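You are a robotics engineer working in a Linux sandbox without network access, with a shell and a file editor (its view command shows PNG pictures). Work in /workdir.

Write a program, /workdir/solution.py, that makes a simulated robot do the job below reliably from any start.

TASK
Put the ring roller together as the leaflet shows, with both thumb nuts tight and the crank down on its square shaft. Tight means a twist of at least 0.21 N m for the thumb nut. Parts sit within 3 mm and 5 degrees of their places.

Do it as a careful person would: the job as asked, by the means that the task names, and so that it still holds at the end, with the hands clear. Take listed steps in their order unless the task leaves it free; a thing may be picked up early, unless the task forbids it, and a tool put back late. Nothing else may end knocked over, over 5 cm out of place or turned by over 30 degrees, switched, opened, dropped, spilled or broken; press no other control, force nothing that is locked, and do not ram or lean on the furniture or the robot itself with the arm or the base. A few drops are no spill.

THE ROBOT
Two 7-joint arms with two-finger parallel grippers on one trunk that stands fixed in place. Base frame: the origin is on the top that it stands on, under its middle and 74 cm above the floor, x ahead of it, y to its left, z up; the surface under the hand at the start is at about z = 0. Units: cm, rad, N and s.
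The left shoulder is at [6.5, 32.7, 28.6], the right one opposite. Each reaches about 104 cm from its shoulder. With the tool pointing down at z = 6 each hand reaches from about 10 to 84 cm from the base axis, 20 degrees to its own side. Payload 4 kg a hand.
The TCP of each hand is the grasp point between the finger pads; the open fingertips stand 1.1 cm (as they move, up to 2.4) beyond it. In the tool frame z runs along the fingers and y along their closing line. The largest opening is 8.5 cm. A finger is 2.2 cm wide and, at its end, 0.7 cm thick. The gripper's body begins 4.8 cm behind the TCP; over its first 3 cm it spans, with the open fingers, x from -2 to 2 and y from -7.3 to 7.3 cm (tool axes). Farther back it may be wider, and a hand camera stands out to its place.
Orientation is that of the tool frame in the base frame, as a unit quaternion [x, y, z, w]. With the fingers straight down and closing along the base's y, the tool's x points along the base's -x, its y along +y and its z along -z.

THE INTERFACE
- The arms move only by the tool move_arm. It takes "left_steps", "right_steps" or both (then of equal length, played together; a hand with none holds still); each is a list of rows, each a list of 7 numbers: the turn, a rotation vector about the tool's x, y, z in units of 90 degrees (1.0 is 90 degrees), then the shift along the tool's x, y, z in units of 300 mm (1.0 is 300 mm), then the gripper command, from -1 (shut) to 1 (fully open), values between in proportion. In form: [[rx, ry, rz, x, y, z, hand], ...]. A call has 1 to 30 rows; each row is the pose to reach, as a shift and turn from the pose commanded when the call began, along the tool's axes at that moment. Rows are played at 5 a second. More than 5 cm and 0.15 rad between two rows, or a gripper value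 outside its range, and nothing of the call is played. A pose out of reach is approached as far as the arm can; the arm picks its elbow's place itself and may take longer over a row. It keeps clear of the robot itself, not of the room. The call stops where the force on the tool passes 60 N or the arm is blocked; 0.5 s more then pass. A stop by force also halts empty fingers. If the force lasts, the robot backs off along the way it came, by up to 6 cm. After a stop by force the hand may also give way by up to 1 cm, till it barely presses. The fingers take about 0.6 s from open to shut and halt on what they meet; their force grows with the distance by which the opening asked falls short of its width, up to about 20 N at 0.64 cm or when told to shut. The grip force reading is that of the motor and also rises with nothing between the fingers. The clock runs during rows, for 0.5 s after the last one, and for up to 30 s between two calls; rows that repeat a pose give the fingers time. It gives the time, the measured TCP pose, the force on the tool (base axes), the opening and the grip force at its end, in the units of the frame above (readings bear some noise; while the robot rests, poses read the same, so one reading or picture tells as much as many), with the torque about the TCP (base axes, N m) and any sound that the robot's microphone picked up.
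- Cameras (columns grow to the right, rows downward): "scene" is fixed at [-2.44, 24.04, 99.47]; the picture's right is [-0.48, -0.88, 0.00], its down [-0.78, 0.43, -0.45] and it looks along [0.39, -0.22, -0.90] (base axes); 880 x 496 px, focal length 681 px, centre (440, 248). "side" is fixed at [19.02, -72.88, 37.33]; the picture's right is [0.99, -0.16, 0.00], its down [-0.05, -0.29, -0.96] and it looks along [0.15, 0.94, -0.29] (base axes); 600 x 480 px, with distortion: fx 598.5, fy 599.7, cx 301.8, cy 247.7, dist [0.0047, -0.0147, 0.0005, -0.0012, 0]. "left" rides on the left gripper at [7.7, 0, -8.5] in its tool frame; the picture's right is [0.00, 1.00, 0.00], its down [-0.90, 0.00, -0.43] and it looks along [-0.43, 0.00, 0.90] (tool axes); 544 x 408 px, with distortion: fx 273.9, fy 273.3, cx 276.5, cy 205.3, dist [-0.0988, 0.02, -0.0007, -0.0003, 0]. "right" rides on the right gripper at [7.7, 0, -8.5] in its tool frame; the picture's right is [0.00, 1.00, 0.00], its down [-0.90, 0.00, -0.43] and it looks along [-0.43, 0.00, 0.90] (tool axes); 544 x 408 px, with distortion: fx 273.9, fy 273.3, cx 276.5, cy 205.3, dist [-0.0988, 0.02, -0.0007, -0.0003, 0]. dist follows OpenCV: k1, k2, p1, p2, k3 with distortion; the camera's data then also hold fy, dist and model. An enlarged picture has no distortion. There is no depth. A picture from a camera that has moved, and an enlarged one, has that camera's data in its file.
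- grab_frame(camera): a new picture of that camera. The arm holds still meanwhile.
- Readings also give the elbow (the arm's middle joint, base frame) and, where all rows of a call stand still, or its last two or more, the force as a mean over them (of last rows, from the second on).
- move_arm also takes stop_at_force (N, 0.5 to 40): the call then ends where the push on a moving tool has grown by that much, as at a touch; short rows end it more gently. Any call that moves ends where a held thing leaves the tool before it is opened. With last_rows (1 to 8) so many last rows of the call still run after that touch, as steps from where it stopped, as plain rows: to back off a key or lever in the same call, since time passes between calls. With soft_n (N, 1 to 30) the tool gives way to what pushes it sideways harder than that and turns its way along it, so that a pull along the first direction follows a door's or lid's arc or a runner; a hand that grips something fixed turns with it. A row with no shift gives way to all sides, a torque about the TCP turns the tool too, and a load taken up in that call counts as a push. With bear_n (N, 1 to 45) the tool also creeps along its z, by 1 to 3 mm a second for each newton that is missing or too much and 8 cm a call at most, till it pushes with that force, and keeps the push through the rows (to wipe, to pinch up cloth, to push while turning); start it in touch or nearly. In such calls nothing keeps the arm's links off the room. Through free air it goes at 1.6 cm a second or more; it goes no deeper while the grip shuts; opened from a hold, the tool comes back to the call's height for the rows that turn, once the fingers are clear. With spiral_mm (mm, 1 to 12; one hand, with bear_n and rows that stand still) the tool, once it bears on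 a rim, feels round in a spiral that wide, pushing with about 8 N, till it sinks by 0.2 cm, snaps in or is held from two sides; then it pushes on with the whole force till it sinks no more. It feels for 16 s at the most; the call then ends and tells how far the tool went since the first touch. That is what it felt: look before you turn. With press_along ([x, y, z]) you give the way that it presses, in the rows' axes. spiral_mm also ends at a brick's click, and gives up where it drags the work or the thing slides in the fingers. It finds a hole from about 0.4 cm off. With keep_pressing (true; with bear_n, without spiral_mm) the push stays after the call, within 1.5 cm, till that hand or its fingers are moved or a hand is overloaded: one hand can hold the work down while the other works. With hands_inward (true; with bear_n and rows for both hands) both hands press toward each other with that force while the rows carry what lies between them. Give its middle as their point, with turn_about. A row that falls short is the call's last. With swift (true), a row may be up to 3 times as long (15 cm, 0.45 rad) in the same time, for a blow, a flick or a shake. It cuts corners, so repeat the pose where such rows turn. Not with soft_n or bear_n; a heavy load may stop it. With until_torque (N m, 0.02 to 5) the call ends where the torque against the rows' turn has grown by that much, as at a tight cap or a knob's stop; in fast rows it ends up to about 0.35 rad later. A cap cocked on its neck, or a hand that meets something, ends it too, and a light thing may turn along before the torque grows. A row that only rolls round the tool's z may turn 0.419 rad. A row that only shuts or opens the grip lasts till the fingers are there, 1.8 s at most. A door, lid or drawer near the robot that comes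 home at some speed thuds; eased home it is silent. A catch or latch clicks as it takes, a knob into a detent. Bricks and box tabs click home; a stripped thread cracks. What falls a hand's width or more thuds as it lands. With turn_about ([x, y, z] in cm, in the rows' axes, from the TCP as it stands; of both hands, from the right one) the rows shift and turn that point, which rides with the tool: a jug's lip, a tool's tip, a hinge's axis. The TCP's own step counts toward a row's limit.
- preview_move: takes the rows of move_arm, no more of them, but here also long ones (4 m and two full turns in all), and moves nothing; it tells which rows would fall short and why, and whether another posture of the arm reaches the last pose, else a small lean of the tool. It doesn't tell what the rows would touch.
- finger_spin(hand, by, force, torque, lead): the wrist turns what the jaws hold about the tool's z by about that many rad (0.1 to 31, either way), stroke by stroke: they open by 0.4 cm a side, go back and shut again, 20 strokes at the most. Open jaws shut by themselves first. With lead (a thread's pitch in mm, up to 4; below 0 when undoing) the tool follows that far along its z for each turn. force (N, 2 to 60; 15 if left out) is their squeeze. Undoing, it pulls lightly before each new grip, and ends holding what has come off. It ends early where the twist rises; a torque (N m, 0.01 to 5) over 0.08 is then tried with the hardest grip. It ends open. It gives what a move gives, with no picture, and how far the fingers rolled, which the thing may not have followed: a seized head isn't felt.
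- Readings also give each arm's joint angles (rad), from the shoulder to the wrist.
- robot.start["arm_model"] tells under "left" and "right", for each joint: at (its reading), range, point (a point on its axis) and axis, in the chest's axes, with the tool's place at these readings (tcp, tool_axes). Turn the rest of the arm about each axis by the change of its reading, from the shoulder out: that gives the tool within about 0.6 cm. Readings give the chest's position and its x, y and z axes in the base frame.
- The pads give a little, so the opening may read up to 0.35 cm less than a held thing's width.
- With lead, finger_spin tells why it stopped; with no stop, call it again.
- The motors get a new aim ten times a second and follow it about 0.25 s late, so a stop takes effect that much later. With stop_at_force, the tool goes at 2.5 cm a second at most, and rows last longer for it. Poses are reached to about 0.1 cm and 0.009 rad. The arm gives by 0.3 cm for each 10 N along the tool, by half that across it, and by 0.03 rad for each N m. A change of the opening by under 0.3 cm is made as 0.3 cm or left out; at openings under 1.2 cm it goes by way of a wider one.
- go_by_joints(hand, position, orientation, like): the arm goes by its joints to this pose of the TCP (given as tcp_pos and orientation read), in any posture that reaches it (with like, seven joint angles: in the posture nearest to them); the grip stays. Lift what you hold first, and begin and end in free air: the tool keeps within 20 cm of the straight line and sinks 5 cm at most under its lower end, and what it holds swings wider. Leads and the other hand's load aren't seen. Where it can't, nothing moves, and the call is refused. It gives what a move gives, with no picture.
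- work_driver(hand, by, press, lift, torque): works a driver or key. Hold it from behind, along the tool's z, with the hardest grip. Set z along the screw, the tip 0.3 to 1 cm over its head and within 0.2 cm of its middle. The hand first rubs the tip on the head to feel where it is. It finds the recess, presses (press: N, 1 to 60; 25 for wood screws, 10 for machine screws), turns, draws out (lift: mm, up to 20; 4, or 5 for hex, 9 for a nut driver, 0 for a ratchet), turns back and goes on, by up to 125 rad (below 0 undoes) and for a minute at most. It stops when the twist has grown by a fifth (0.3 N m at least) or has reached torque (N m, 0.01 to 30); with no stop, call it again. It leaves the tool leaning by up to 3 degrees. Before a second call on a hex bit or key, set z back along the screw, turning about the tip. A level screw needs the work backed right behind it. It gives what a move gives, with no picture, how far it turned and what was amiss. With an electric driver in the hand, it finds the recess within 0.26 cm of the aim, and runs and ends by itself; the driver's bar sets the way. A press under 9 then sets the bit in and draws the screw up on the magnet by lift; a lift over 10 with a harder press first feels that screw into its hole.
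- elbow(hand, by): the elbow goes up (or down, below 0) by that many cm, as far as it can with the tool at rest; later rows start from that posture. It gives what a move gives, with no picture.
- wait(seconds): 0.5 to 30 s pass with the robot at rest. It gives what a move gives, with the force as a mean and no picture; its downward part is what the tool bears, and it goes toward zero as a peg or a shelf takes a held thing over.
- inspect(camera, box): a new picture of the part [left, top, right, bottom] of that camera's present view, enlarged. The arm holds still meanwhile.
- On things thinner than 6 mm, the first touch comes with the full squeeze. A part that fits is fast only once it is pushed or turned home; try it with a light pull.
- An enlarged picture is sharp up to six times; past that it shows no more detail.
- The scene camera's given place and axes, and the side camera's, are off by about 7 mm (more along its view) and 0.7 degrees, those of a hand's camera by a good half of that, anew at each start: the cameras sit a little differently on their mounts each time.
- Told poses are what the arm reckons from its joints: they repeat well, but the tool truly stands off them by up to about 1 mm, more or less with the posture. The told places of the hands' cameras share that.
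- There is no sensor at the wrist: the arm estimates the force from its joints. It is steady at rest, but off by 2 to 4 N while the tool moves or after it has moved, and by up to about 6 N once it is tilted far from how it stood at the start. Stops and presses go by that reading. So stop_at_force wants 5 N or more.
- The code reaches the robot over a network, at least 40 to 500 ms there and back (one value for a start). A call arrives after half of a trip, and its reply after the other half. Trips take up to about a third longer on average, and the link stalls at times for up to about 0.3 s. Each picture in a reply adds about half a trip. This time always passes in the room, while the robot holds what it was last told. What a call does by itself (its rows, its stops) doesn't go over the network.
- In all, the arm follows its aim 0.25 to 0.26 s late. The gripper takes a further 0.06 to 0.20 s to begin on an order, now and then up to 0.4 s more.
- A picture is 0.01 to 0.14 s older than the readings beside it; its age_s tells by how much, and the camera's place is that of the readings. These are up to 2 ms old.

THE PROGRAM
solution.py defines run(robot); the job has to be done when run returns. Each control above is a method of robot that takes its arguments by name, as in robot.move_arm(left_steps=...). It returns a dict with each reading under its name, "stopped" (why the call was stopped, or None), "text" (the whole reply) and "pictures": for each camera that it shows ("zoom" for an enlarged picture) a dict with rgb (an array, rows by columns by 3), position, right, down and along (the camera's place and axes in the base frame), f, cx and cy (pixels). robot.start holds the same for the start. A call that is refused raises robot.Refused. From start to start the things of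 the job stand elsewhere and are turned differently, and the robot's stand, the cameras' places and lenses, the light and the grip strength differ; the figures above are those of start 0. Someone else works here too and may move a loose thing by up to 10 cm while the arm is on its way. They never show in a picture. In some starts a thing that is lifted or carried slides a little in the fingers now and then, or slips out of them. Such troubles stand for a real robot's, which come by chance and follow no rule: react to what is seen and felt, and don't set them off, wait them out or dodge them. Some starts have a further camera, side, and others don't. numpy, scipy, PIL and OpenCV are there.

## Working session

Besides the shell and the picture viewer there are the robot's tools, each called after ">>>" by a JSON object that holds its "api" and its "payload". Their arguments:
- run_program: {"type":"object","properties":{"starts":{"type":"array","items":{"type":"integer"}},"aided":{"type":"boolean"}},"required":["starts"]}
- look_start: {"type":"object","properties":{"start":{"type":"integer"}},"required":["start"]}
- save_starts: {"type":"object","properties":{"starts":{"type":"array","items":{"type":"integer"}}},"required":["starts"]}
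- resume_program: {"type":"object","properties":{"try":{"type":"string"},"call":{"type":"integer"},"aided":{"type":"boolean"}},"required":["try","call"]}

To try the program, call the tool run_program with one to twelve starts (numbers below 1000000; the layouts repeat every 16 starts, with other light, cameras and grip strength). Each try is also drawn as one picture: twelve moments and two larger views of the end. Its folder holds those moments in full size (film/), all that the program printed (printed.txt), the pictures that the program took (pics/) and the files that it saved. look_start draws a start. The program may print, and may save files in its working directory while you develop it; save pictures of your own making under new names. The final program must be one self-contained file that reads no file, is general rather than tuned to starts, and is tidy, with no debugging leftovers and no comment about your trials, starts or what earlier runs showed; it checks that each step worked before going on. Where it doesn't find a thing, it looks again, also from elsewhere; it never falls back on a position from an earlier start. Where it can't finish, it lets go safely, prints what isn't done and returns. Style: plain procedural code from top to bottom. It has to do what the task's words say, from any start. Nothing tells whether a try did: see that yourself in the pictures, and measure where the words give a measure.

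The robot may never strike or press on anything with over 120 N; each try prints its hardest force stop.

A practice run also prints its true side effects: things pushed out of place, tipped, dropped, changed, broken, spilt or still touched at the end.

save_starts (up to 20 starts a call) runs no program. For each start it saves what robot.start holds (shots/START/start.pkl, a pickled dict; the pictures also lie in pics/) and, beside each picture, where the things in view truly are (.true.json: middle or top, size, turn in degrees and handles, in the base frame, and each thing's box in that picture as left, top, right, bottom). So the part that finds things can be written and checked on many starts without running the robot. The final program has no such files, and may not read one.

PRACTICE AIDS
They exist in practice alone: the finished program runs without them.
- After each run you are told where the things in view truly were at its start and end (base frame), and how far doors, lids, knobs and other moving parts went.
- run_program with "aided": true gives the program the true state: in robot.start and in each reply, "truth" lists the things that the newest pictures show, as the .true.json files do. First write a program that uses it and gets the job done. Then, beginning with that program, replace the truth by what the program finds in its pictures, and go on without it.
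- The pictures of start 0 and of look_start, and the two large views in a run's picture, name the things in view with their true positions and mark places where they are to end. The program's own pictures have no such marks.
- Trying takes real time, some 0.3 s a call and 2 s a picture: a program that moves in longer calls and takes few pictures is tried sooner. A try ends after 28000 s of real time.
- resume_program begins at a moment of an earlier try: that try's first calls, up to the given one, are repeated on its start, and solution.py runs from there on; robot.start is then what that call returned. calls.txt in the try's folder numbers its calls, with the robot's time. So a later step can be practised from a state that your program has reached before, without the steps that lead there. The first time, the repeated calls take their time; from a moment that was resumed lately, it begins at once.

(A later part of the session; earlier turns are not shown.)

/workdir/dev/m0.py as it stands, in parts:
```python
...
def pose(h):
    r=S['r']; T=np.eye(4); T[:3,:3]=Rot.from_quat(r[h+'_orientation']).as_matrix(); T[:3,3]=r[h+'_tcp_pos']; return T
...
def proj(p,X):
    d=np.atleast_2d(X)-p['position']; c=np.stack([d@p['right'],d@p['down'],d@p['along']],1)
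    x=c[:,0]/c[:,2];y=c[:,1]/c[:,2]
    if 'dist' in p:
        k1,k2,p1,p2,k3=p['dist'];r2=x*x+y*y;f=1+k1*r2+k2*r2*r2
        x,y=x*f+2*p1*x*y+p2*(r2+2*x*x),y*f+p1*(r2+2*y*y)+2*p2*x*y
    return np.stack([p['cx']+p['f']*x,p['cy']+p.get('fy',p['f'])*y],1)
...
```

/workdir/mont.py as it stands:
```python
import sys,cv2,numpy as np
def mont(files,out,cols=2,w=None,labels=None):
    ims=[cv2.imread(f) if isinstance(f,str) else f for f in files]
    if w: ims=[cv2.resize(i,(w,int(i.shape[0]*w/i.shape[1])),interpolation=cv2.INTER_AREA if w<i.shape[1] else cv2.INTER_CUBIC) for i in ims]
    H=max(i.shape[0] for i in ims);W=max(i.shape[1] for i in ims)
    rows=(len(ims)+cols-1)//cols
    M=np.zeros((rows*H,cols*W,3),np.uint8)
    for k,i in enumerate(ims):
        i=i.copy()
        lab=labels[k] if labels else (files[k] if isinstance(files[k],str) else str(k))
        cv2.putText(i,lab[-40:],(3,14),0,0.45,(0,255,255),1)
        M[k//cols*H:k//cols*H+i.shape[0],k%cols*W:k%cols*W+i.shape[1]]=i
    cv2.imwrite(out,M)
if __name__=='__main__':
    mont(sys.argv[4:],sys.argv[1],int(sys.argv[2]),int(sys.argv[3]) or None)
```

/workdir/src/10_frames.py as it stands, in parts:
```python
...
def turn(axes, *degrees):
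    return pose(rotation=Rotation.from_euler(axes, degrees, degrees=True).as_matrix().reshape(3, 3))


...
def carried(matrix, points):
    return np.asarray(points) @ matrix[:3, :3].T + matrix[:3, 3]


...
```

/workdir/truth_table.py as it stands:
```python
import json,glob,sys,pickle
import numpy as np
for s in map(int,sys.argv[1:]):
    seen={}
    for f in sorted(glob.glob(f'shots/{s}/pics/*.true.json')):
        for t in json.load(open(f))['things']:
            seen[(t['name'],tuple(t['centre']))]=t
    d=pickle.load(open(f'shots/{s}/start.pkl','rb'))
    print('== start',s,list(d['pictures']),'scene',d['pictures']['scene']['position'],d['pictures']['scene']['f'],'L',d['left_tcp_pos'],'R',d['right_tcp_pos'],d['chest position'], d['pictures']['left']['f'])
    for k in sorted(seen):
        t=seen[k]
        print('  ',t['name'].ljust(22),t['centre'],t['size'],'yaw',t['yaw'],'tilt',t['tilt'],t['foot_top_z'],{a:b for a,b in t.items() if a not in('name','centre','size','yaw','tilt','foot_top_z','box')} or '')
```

View /workdir/v/a.png

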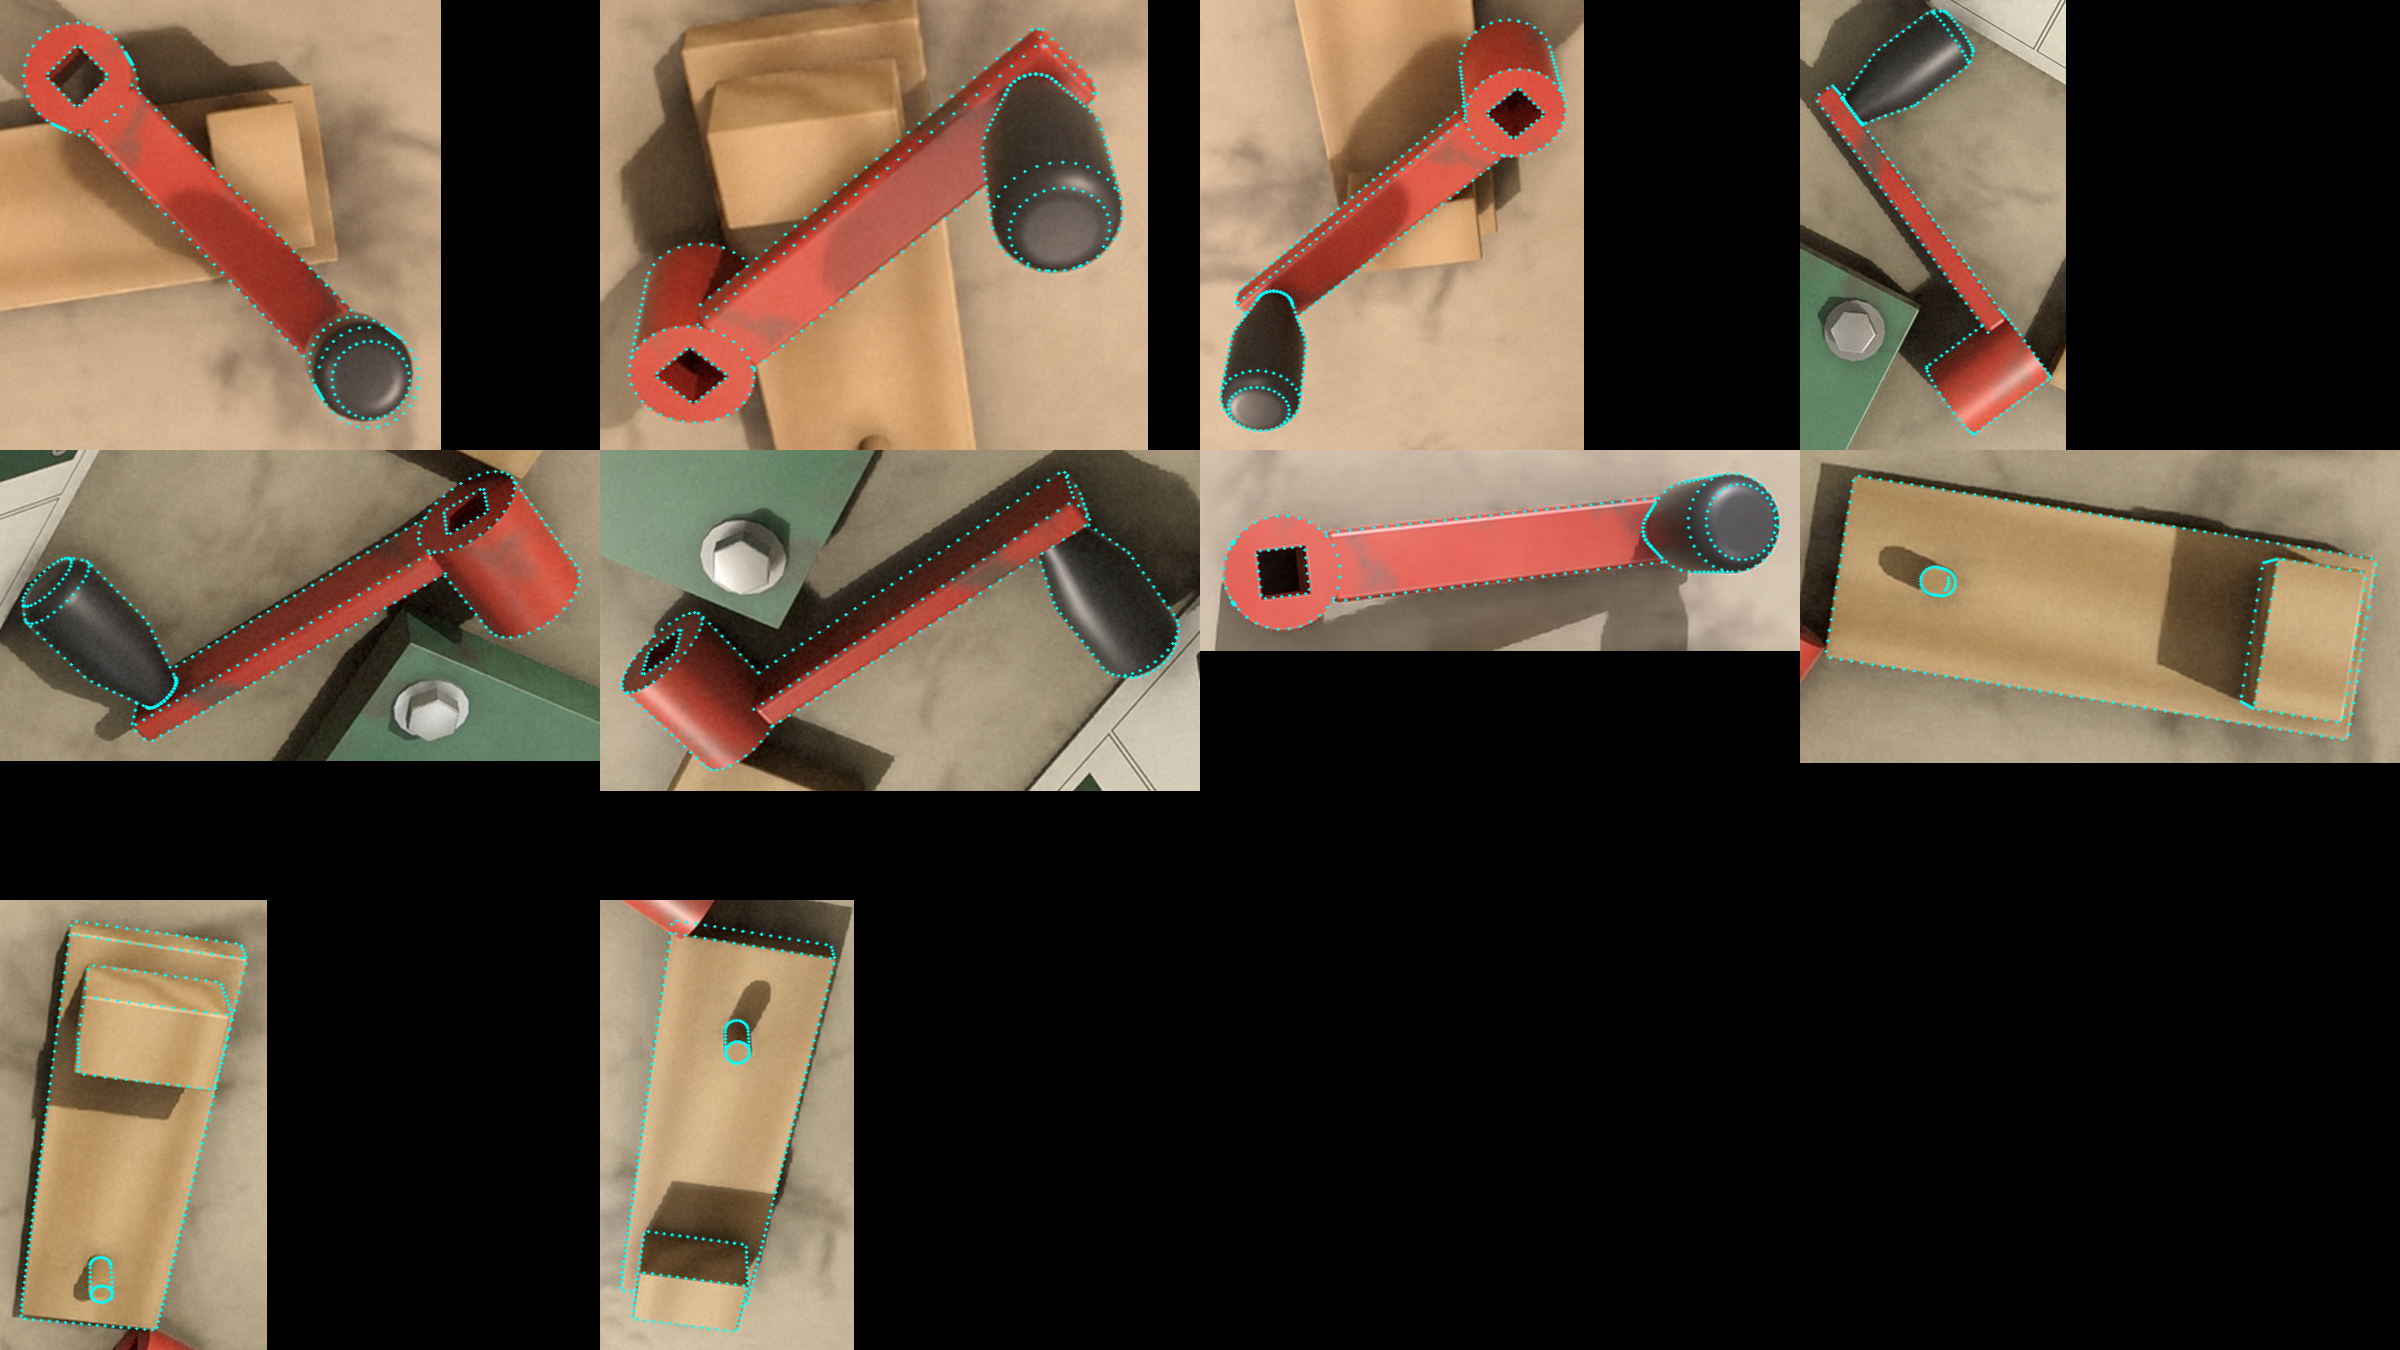

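```bash
cd /workdir; rm -f v/a.png
df -h /workdir | tail -1; cat > dev/leaf.py <<'EOF'
from dims import *
import json,glob
from m0 import proj
ims=[]
for s,cam in [(0,'side'),(0,'scene'),(10,'side'),(10,'scene'),(13,'scene'),(14,'scene')]:
    p=pickle.load(open(f'/workdir/shots/{s}/start.pkl','rb'))['pictures'][cam]
    t=[t for f in glob.glob(f'/workdir/shots/{s}/pics/*.true.json') for t in json.load(open(f))['things'] if t['name']=='leaflet']
    im=p['rgb'][:,:,::-1].copy()
    if t:
        t=t[0];T=pose((*t['centre'][:2],0))@turn('z',t['yaw']+90)
        C=carried(T,list(product((-9.65,9.65),(-21,21),(0,26.5))));uv=proj(p,C).astype(int)
        for i in range(8):
            for j in (1,2,4):
                cv2.line(im,tuple(uv[i].tolist()),tuple(uv[i^j].tolist()),(255,0,255),1)
    ims.append(im)
mont(ims,'/workdir/v/a.png',2,None,['']*6)
EOF
cd dev; python3 leaf.py
```

```text
/dev/vda        252G  1.8G   80G   3% /
```

View /workdir/v/a.png

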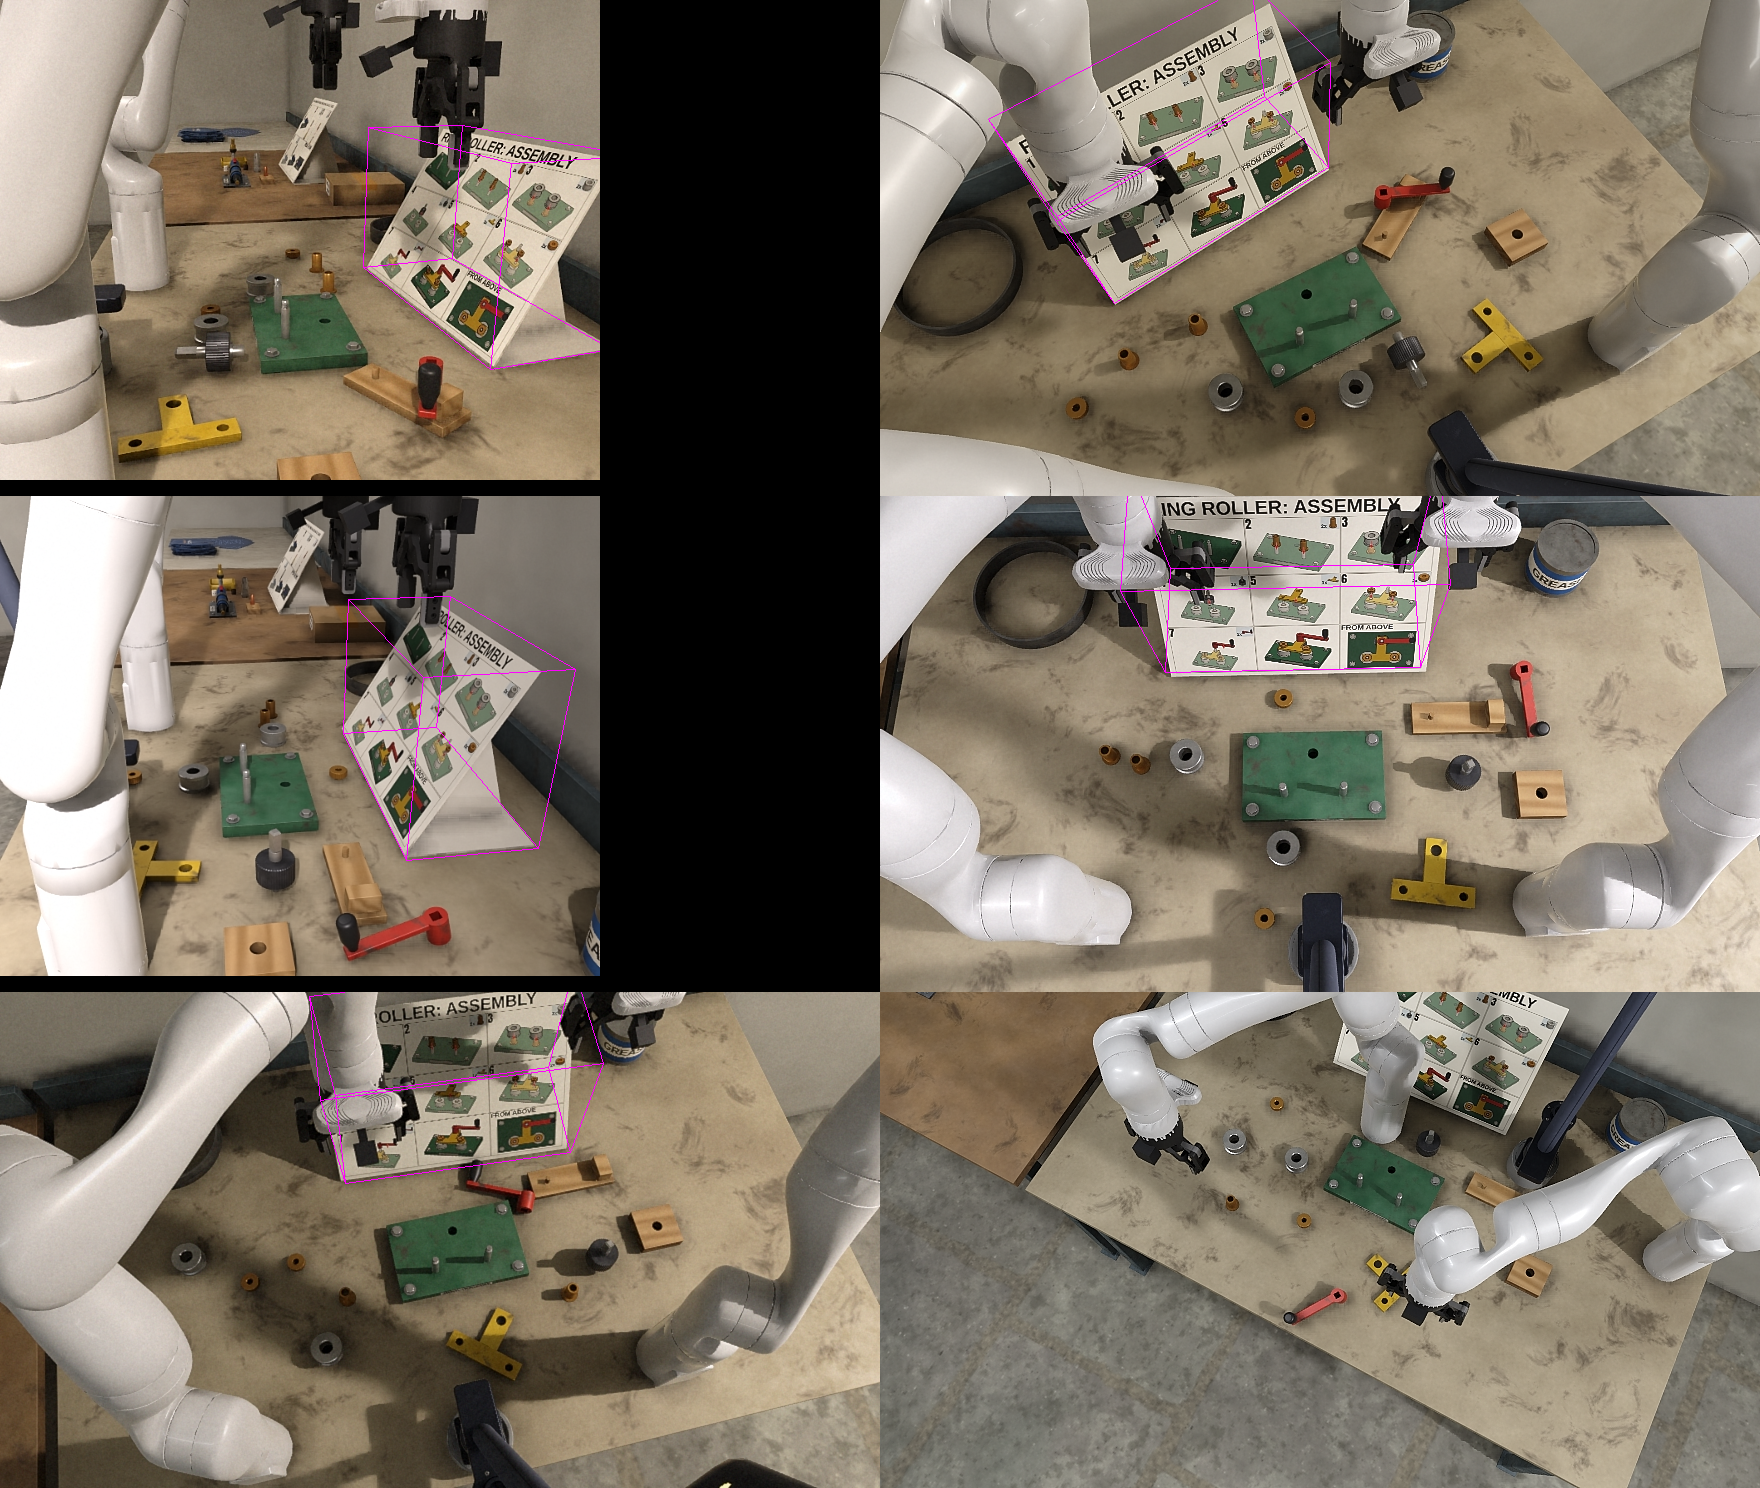

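```bash
cd /workdir; rm -f v/a.png; cat > dev/leaf2.py <<'EOF'
from dims import *
import json,glob
from m0 import proj
ims=[]
for s,cam in [(0,'side'),(0,'scene'),(10,'side'),(10,'scene')]:
    p=pickle.load(open(f'/workdir/shots/{s}/start.pkl','rb'))['pictures'][cam]
    t=[t for f in glob.glob(f'/workdir/shots/{s}/pics/*.true.json') for t in json.load(open(f))['things'] if t['name']=='leaflet'][0]
    T=pose((*t['centre'][:2],0))@turn('z',t['yaw']+90)
    yy,ss=np.meshgrid(np.arange(24,-24,-1/15),np.arange(33,-3,-1/15))
    X=np.c_[-9.65+ss.ravel()*np.sin(.49),yy.ravel(),.3+ss.ravel()*np.cos(.49)]
    uv=proj(p,carried(T,X)).reshape(*yy.shape,2).astype(np.float32)
    im=cv2.remap(p['rgb'][:,:,::-1].copy(),uv,None,cv2.INTER_CUBIC)
    for y in range(-20,21,5): cv2.line(im,((24-y)*15,0),((24-y)*15,540),(255,0,255),1);cv2.putText(im,str(y),((24-y)*15,535),0,.5,(0,255,255))
    for y in range(0,31,5): cv2.line(im,(0,(33-y)*15),(720,(33-y)*15),(255,0,255),1);cv2.putText(im,str(y),(0,(33-y)*15),0,.5,(0,255,255))
    ims.append(im)
mont(ims,'/workdir/v/a.png',2,None,['']*6)
EOF
cd dev; python3 leaf2.py
```

```text
(no output)
```

View /workdir/v/a.png

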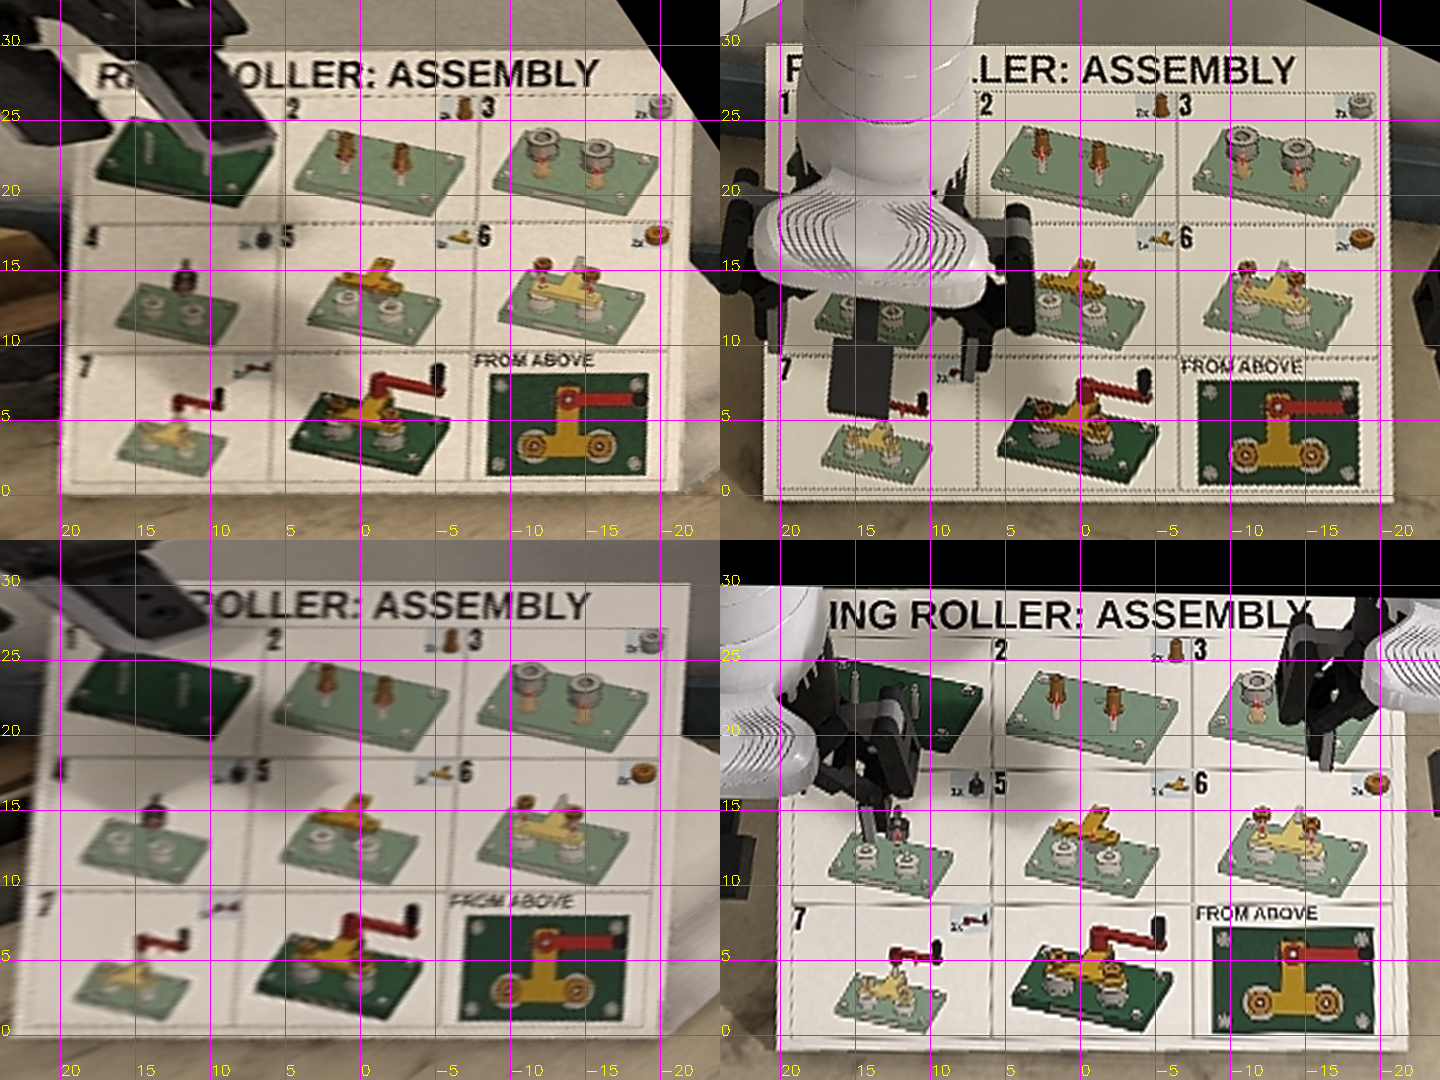

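```bash
cd /workdir; python3 -c "
import pickle
A=pickle.load(open('runs/005_start10/pics.pkl','rb'))
for i in (0,1,2,3): print({k:v for k,v in A[i].items() if k in('position','along','right','f','cx','cy')},A[i]['rgb'].shape)
s=pickle.load(open('shots/0/start.pkl','rb'))
print(s.keys()); print({k:v for k,v in s['pictures']['left'].items() if k!='rgb'})
print(s['arm_model'])
"; cat runs/005_start10/pics/004_right.json; head -c 600 runs/005_start10/calls.txt; python3 truth_table.py 1 2 3 4 5 6 7 8 9 11 12 13 14 15 | grep -E "==|crank  |tin|ring|leaf" | cut -c1-110
```

```text
{'position': array([13.3 ,  0.6 , 30.15]), 'right': array([-8.0e-04,  1.0e+00, -2.2e-03]), 'along': array([ 0.4244, -0.0017, -0.9055]), 'f': 273.9, 'cx': 276.5, 'cy': 205.3} (408, 544, 3)
{'position': array([13.31,  0.6 , 30.16]), 'right': array([-7.0e-04,  1.0e+00, -2.1e-03]), 'along': array([ 0.4245, -0.0017, -0.9054]), 'f': 593.1, 'cx': 271.8, 'cy': 206.3} (410, 544, 3)
{'position': array([13.31,  0.6 , 30.16]), 'right': array([-7.0e-04,  1.0e+00, -2.2e-03]), 'along': array([ 0.4244, -0.0017, -0.9055]), 'f': 1356.6, 'cx': 42.3, 'cy': 289.7} (410, 544, 3)
{'position': array([13.31,  0.6 , 30.16]), 'right': array([-7.0e-04,  1.0e+00, -2.2e-03]), 'along': array([ 0.4244, -0.0018, -0.9055]), 'f': 1357.8, 'cx': 501.5, 'cy': 299.9} (410, 544, 3)
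dict_keys(['stopped', 'text', 'clock', 'left_tcp_pos', 'left_orientation', 'left_force', 'left_moment', 'left_gripper_width', 'left_grasp_force', 'left_joint angles', 'left_elbow', 'right_tcp_pos', 'right_orientation', 'right_force', 'right_moment', 'right_gripper_width', 'right_grasp_force', 'right_joint angles', 'right_elbow', 'chest position', 'chest axes', 'pictures', 'arm_model'])
{'position': array([30.54, 25.92, 43.89]), 'right': array([-7.e-04,  1.e+00,  6.e-04]), 'down': array([9.008e-01, 4.000e-04, 4.342e-01]), 'along': array([ 4.342e-01,  7.000e-04, -9.008e-01]), 'f': 273.9, 'cx': 276.5, 'cy': 205.3, 'fy': 273.3, 'dist': array([-0.0988,  0.02  , -0.0007, -0.0003,  0.    ]), 'model': 'radial', 'age_s': 0.04}
{'left': {'at': [2.10522, -0.47456, 1.34635, 1.69437, 0.46356, 1.55945, 2.35235], 'range': [[-3.05433, 3.05433], [-2.19911, 2.19911], [-3.05433, 3.05433], [0.03491, 2.53073], [-3.05433, 3.05433], [-2.04204, 2.04204], [-3.05433, 3.05433]], 'point': [[6.0, 33.0, -12.83], [6.46, 32.73, 0.0], [11.91, 40.67, 18.72], [16.4, 48.54, 37.72], [30.66, 33.33, 37.82], [38.11, 25.79, 37.73], [38.15, 25.77, 20.98]], 'axis': [[0.0, 0.0, -1.0], [0.8605, -0.5094, 0.0], [0.2327, 0.3932, 0.8895], [0.6333, 0.6329, -0.4454], [0.7038, -0.7104, -0.0087], [0.7104, 0.7038, 0.0019], [0.0032, -0.0005, -1.0]], 'slides': [False, False, False, False, False, False, False], 'tcp': [38.19, 25.76, 6.78], 'tool_axes': [[-1.0, 0.0008, -0.0032], [0.0008, 1.0, -0.0005], [0.0032, -0.0005, -1.0]]}, 'right': {'at': [0.20281, 0.43284, -0.52657, 1.44967, 0.21956, 1.31772, 2.39756], 'range': [[-3.05433, 3.05433], [-2.19911, 2.19911], [-3.05433, 3.05433], [0.03491, 2.53073], [-3.05433, 3.05433], [-2.04204, 2.04204], [-3.05433, 3.05433]], 'point': [[6.0, -33.0, -12.83], [6.11, -33.53, 0.0], [14.88, -32.37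, 19.1], [23.13, -30.12, 38.33], [37.57, -15.97, 33.25], [45.11, -9.01, 30.6], [45.1, -8.99, 13.86]], 'axis': [[0.0, 0.0, 1.0], [-0.2014, 0.9795, 0.0], [-0.4108, -0.0845, -0.9078], [-0.621, 0.7549, 0.2108], [-0.7122, -0.6558, 0.2503], [-0.6774, 0.7356, 0.0], [-0.0001, -0.0001, 1.0]], 'slides': [False, False, False, False, False, False, False], 'tcp': [45.1, -8.99, -0.35], 'tool_axes': [[-1.0, -0.0002, -0.0001], [-0.0002, 1.0, 0.0001], [0.0001, 0.0001, -1.0]]}}
{"position": [13.3, 0.6, 30.15], "right": [-0.0008, 1.0, -0.0022], "down": [0.9055, 0.0017, 0.4244], "along": [0.4244, -0.0017, -0.9055], "f": 273.9, "cx": 276.5, "cy": 205.3, "fy": 273.3, "dist": [-0.0988, 0.02, -0.0007, -0.0003, 0], "model": "radial", "age_s": 0.049}1 3.1 s move_arm
2 5.8 s move_arm
3 6.3 s grab_frame
4 7.0 s inspect
5 7.7 s inspect
6 8.3 s inspect
7 9.1 s inspect
8 11.2 s move_arm
9 11.7 s grab_frame
10 12.4 s inspect
11 13.1 s inspect
12 13.8 s inspect
13 14.5 s inspect
14 18.0 s move_arm
15 18.4 s grab_frame
16 19.1 s inspect
17 19.8 s inspect
18 20.5 s inspect
19 21.2 s inspect
20 28.2 s move_arm
21 28.6 s grab_frame
22 29.3 s inspect
23 30.1 s inspect
24 30.7 s inspect
25 31.4 s inspect
26 33.1 s move_arm
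27 33.6 s grab_frame
28 34.3 s inspect
29 34.9 s inspect
30 35.6 s inspect
31 36.3 s inspect
32 38.6 s move_arm
33 39.1 s grab_fra== start 1 ['scene', 'right', 'left', 'side'] scene [ -1.2    7.47 103.86] 483.0 L [39.3, 23.79, 34.94] R [45.
   crank                  [38.2, -18.7, 3.0] [12.6, 2.8, 7.8] yaw 153.0 tilt 24 [-2.4, 8.5] 
   leaflet                [62.8, -3.3, 13.3] [42.0, 19.3, 26.5] yaw -90.0 tilt 0 [0.0, 26.5] 
== start 2 ['scene', 'right', 'left', 'side'] scene [ 13.53   9.25 110.28] 375.4 L [51.36, 17.81, 27.18] R [43
   crank                  [39.4, -39.4, 2.9] [12.6, 2.8, 7.8] yaw 171.0 tilt 14 [-2.4, 8.2] 
   leaflet                [62.3, -1.9, 13.3] [42.0, 19.3, 26.5] yaw -85.0 tilt 0 [0.0, 26.5] 
   rolled steel ring      [63.9, 42.9, 2.4] [19.3, 19.3, 1.6] yaw -79.0 tilt 0 [1.6, 3.2] 
   rolled steel ring      [64.0, 43.0, 0.8] [19.3, 19.3, 1.6] yaw -90.0 tilt 0 [0.0, 1.6] 
== start 3 ['scene', 'right', 'left', 'side'] scene [-21.39   6.63 140.36] 681.4 L [42.09, 18.53, 35.28] R [36
   crank                  [15.7, -18.8, 2.9] [12.6, 2.8, 7.8] yaw 53.0 tilt 14 [-2.4, 8.2] 
   leaflet                [60.4, -16.2, 13.3] [42.0, 19.3, 26.5] yaw -97.0 tilt 0 [0.0, 26.5] 
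== start 4 ['scene', 'right', 'left', 'side'] scene [-9.17  5.61 97.27] 620.1 L [41.53, 35.1, 29.43] R [37.44,
   crank                  [45.0, -7.1, 2.9] [12.6, 2.8, 7.8] yaw 101.0 tilt 14 [-2.4, 8.2] 
   leaflet                [61.9, 4.1, 13.3] [42.0, 19.3, 26.5] yaw -92.0 tilt 0 [0.0, 26.5] 
   rolled steel ring      [63.9, 42.9, 2.4] [19.3, 19.3, 1.6] yaw -79.0 tilt 0 [1.6, 3.2] 
   rolled steel ring      [64.0, 43.0, 0.8] [19.3, 19.3, 1.6] yaw -90.0 tilt 0 [0.0, 1.6] 
== start 5 ['scene', 'right', 'left', 'side'] scene [ 49.71  11.22 140.95] 681.4 L [37.39, 43.66, 36.41] R [37
   crank                  [35.9, 22.9, 3.8] [12.6, 2.8, 7.8] yaw 147.0 tilt 2 [-0.4, 7.9] 
   leaflet                [60.7, 6.0, 13.3] [42.0, 19.3, 26.5] yaw -84.0 tilt 0 [0.0, 26.5] 
== start 6 ['scene', 'right', 'left', 'side'] scene [  8.56   7.63 107.43] 596.0 L [49.41, 22.61, 27.55] R [36
   crank                  [41.4, -11.3, 1.3] [12.6, 2.8, 7.8] yaw 153.0 tilt 90 [-0.3, 2.8] 
   leaflet                [60.9, 2.4, 13.3] [42.0, 19.3, 26.5] yaw -88.0 tilt 0 [0.0, 26.5] 
   rolled steel ring      [63.9, 52.9, 2.4] [19.3, 19.3, 1.6] yaw -79.0 tilt 0 [1.6, 3.2] 
   rolled steel ring      [64.0, 53.0, 0.8] [19.3, 19.3, 1.6] yaw -90.0 tilt 0 [0.0, 1.6] 
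== start 7 ['scene', 'right', 'left', 'side'] scene [ -4.61   7.38 110.32] 681.4 L [45.91, 2.49, 37.74] R [49.
   crank                  [25.9, -30.6, 2.9] [12.6, 2.8, 7.8] yaw -165.0 tilt 14 [-2.4, 8.2] 
   grease tin             [67.0, -46.0, 4.3] [9.9, 9.9, 8.5] yaw -102.0 tilt 0 [0.0, 8.5] 
   leaflet                [58.5, -1.7, 13.3] [42.0, 19.3, 26.5] yaw -78.0 tilt 0 [0.0, 26.5] 
== start 8 ['scene', 'right', 'left', 'side'] scene [ 16.83  -7.5  111.03] 651.6 L [48.71, 39.44, 29.55] R [37
   crank                  [38.7, -6.3, 2.9] [12.6, 2.8, 7.8] yaw -133.0 tilt 14 [-2.4, 8.2] 
   leaflet                [60.2, 1.0, 13.3] [42.0, 19.3, 26.5] yaw -99.0 tilt 0 [0.0, 26.5] 
   rolled steel ring      [63.9, 52.9, 2.4] [19.3, 19.3, 1.6] yaw -79.0 tilt 0 [1.6, 3.2] 
   rolled steel ring      [64.0, 53.0, 0.8] [19.3, 19.3, 1.6] yaw -90.0 tilt 0 [0.0, 1.6] 
== start 9 ['scene', 'right', 'left', 'side'] scene [ -3.92   0.17 108.18] 420.5 L [38.03, 49.88, 34.85] R [45
   crank                  [41.1, 28.1, 2.9] [12.6, 2.8, 7.8] yaw 162.0 tilt 14 [-2.4, 8.2] 
   leaflet                [61.7, 25.2, 13.3] [42.0, 19.3, 26.5] yaw -86.0 tilt 0 [0.0, 26.5] 
   rolled steel ring      [63.9, 62.9, 2.4] [19.3, 19.3, 1.6] yaw -79.0 tilt 0 [1.6, 3.2] 
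   rolled steel ring      [64.0, 63.0, 0.8] [19.3, 19.3, 1.6] yaw -90.0 tilt 0 [0.0, 1.6] 
== start 11 ['scene', 'right', 'left', 'side'] scene [  9.09  -0.76 103.16] 638.2 L [40.08, 47.62, 28.6] R [37
   crank                  [44.5, 3.2, 3.6] [12.6, 2.8, 7.8] yaw 59.0 tilt 21 [-2.3, 9.5] 
   leaflet                [64.4, 28.5, 13.3] [42.0, 19.3, 26.5] yaw -87.0 tilt 0 [0.0, 26.5] 
   rolled steel ring      [63.9, 72.9, 2.4] [19.3, 19.3, 1.6] yaw -79.0 tilt 0 [1.6, 3.2] 
   rolled steel ring      [64.0, 73.0, 0.8] [19.3, 19.3, 1.6] yaw -90.0 tilt 0 [0.0, 1.6] 
== start 12 ['scene', 'right', 'left', 'side'] scene [  2.16   9.81 103.42] 498.0 L [39.57, 23.44, 35.81] R [4
   crank                  [16.6, -20.2, 2.9] [12.6, 2.8, 7.8] yaw -61.0 tilt 14 [-2.4, 8.2] 
   grease tin             [62.0, -41.0, 4.3] [9.9, 9.9, 8.5] yaw -102.0 tilt 0 [0.0, 8.5] 
   leaflet                [55.4, 5.5, 13.3] [42.0, 19.3, 26.5] yaw -95.0 tilt 0 [0.0, 26.5] 
== start 13 ['scene', 'right', 'left', 'side'] scene [ -6.65   8.51 106.11] 649.9 L [36.74, 8.12, 34.1] R [50.
   crank                  [41.5, -14.7, 1.3] [12.6, 2.8, 7.8] yaw 64.0 tilt 90 [-0.3, 2.8] 
   grease tin             [67.0, -46.0, 4.3] [9.9, 9.9, 8.5] yaw -102.0 tilt 0 [0.0, 8.5] 
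   leaflet                [57.6, -8.3, 13.3] [42.0, 19.3, 26.5] yaw -94.0 tilt 0 [0.0, 26.5] 
== start 14 ['scene', 'right', 'left', 'side'] scene [ 73.44 -11.89 137.32] 681.4 L [45.09, -9.0, 26.8] R [41.
   crank                  [49.5, -26.1, 2.9] [12.6, 2.8, 7.8] yaw -35.0 tilt 14 [-2.4, 8.2] 
== start 15 ['scene', 'right', 'left', 'side'] scene [ -3.96  12.82 106.5 ] 603.1 L [43.5, 32.52, 31.59] R [37
   crank                  [22.4, -1.0, 3.5] [12.6, 2.8, 7.8] yaw -12.0 tilt 20 [-2.3, 9.3] 
   leaflet                [61.3, 16.2, 13.3] [42.0, 19.3, 26.5] yaw -86.0 tilt 0 [0.0, 26.5] 
```

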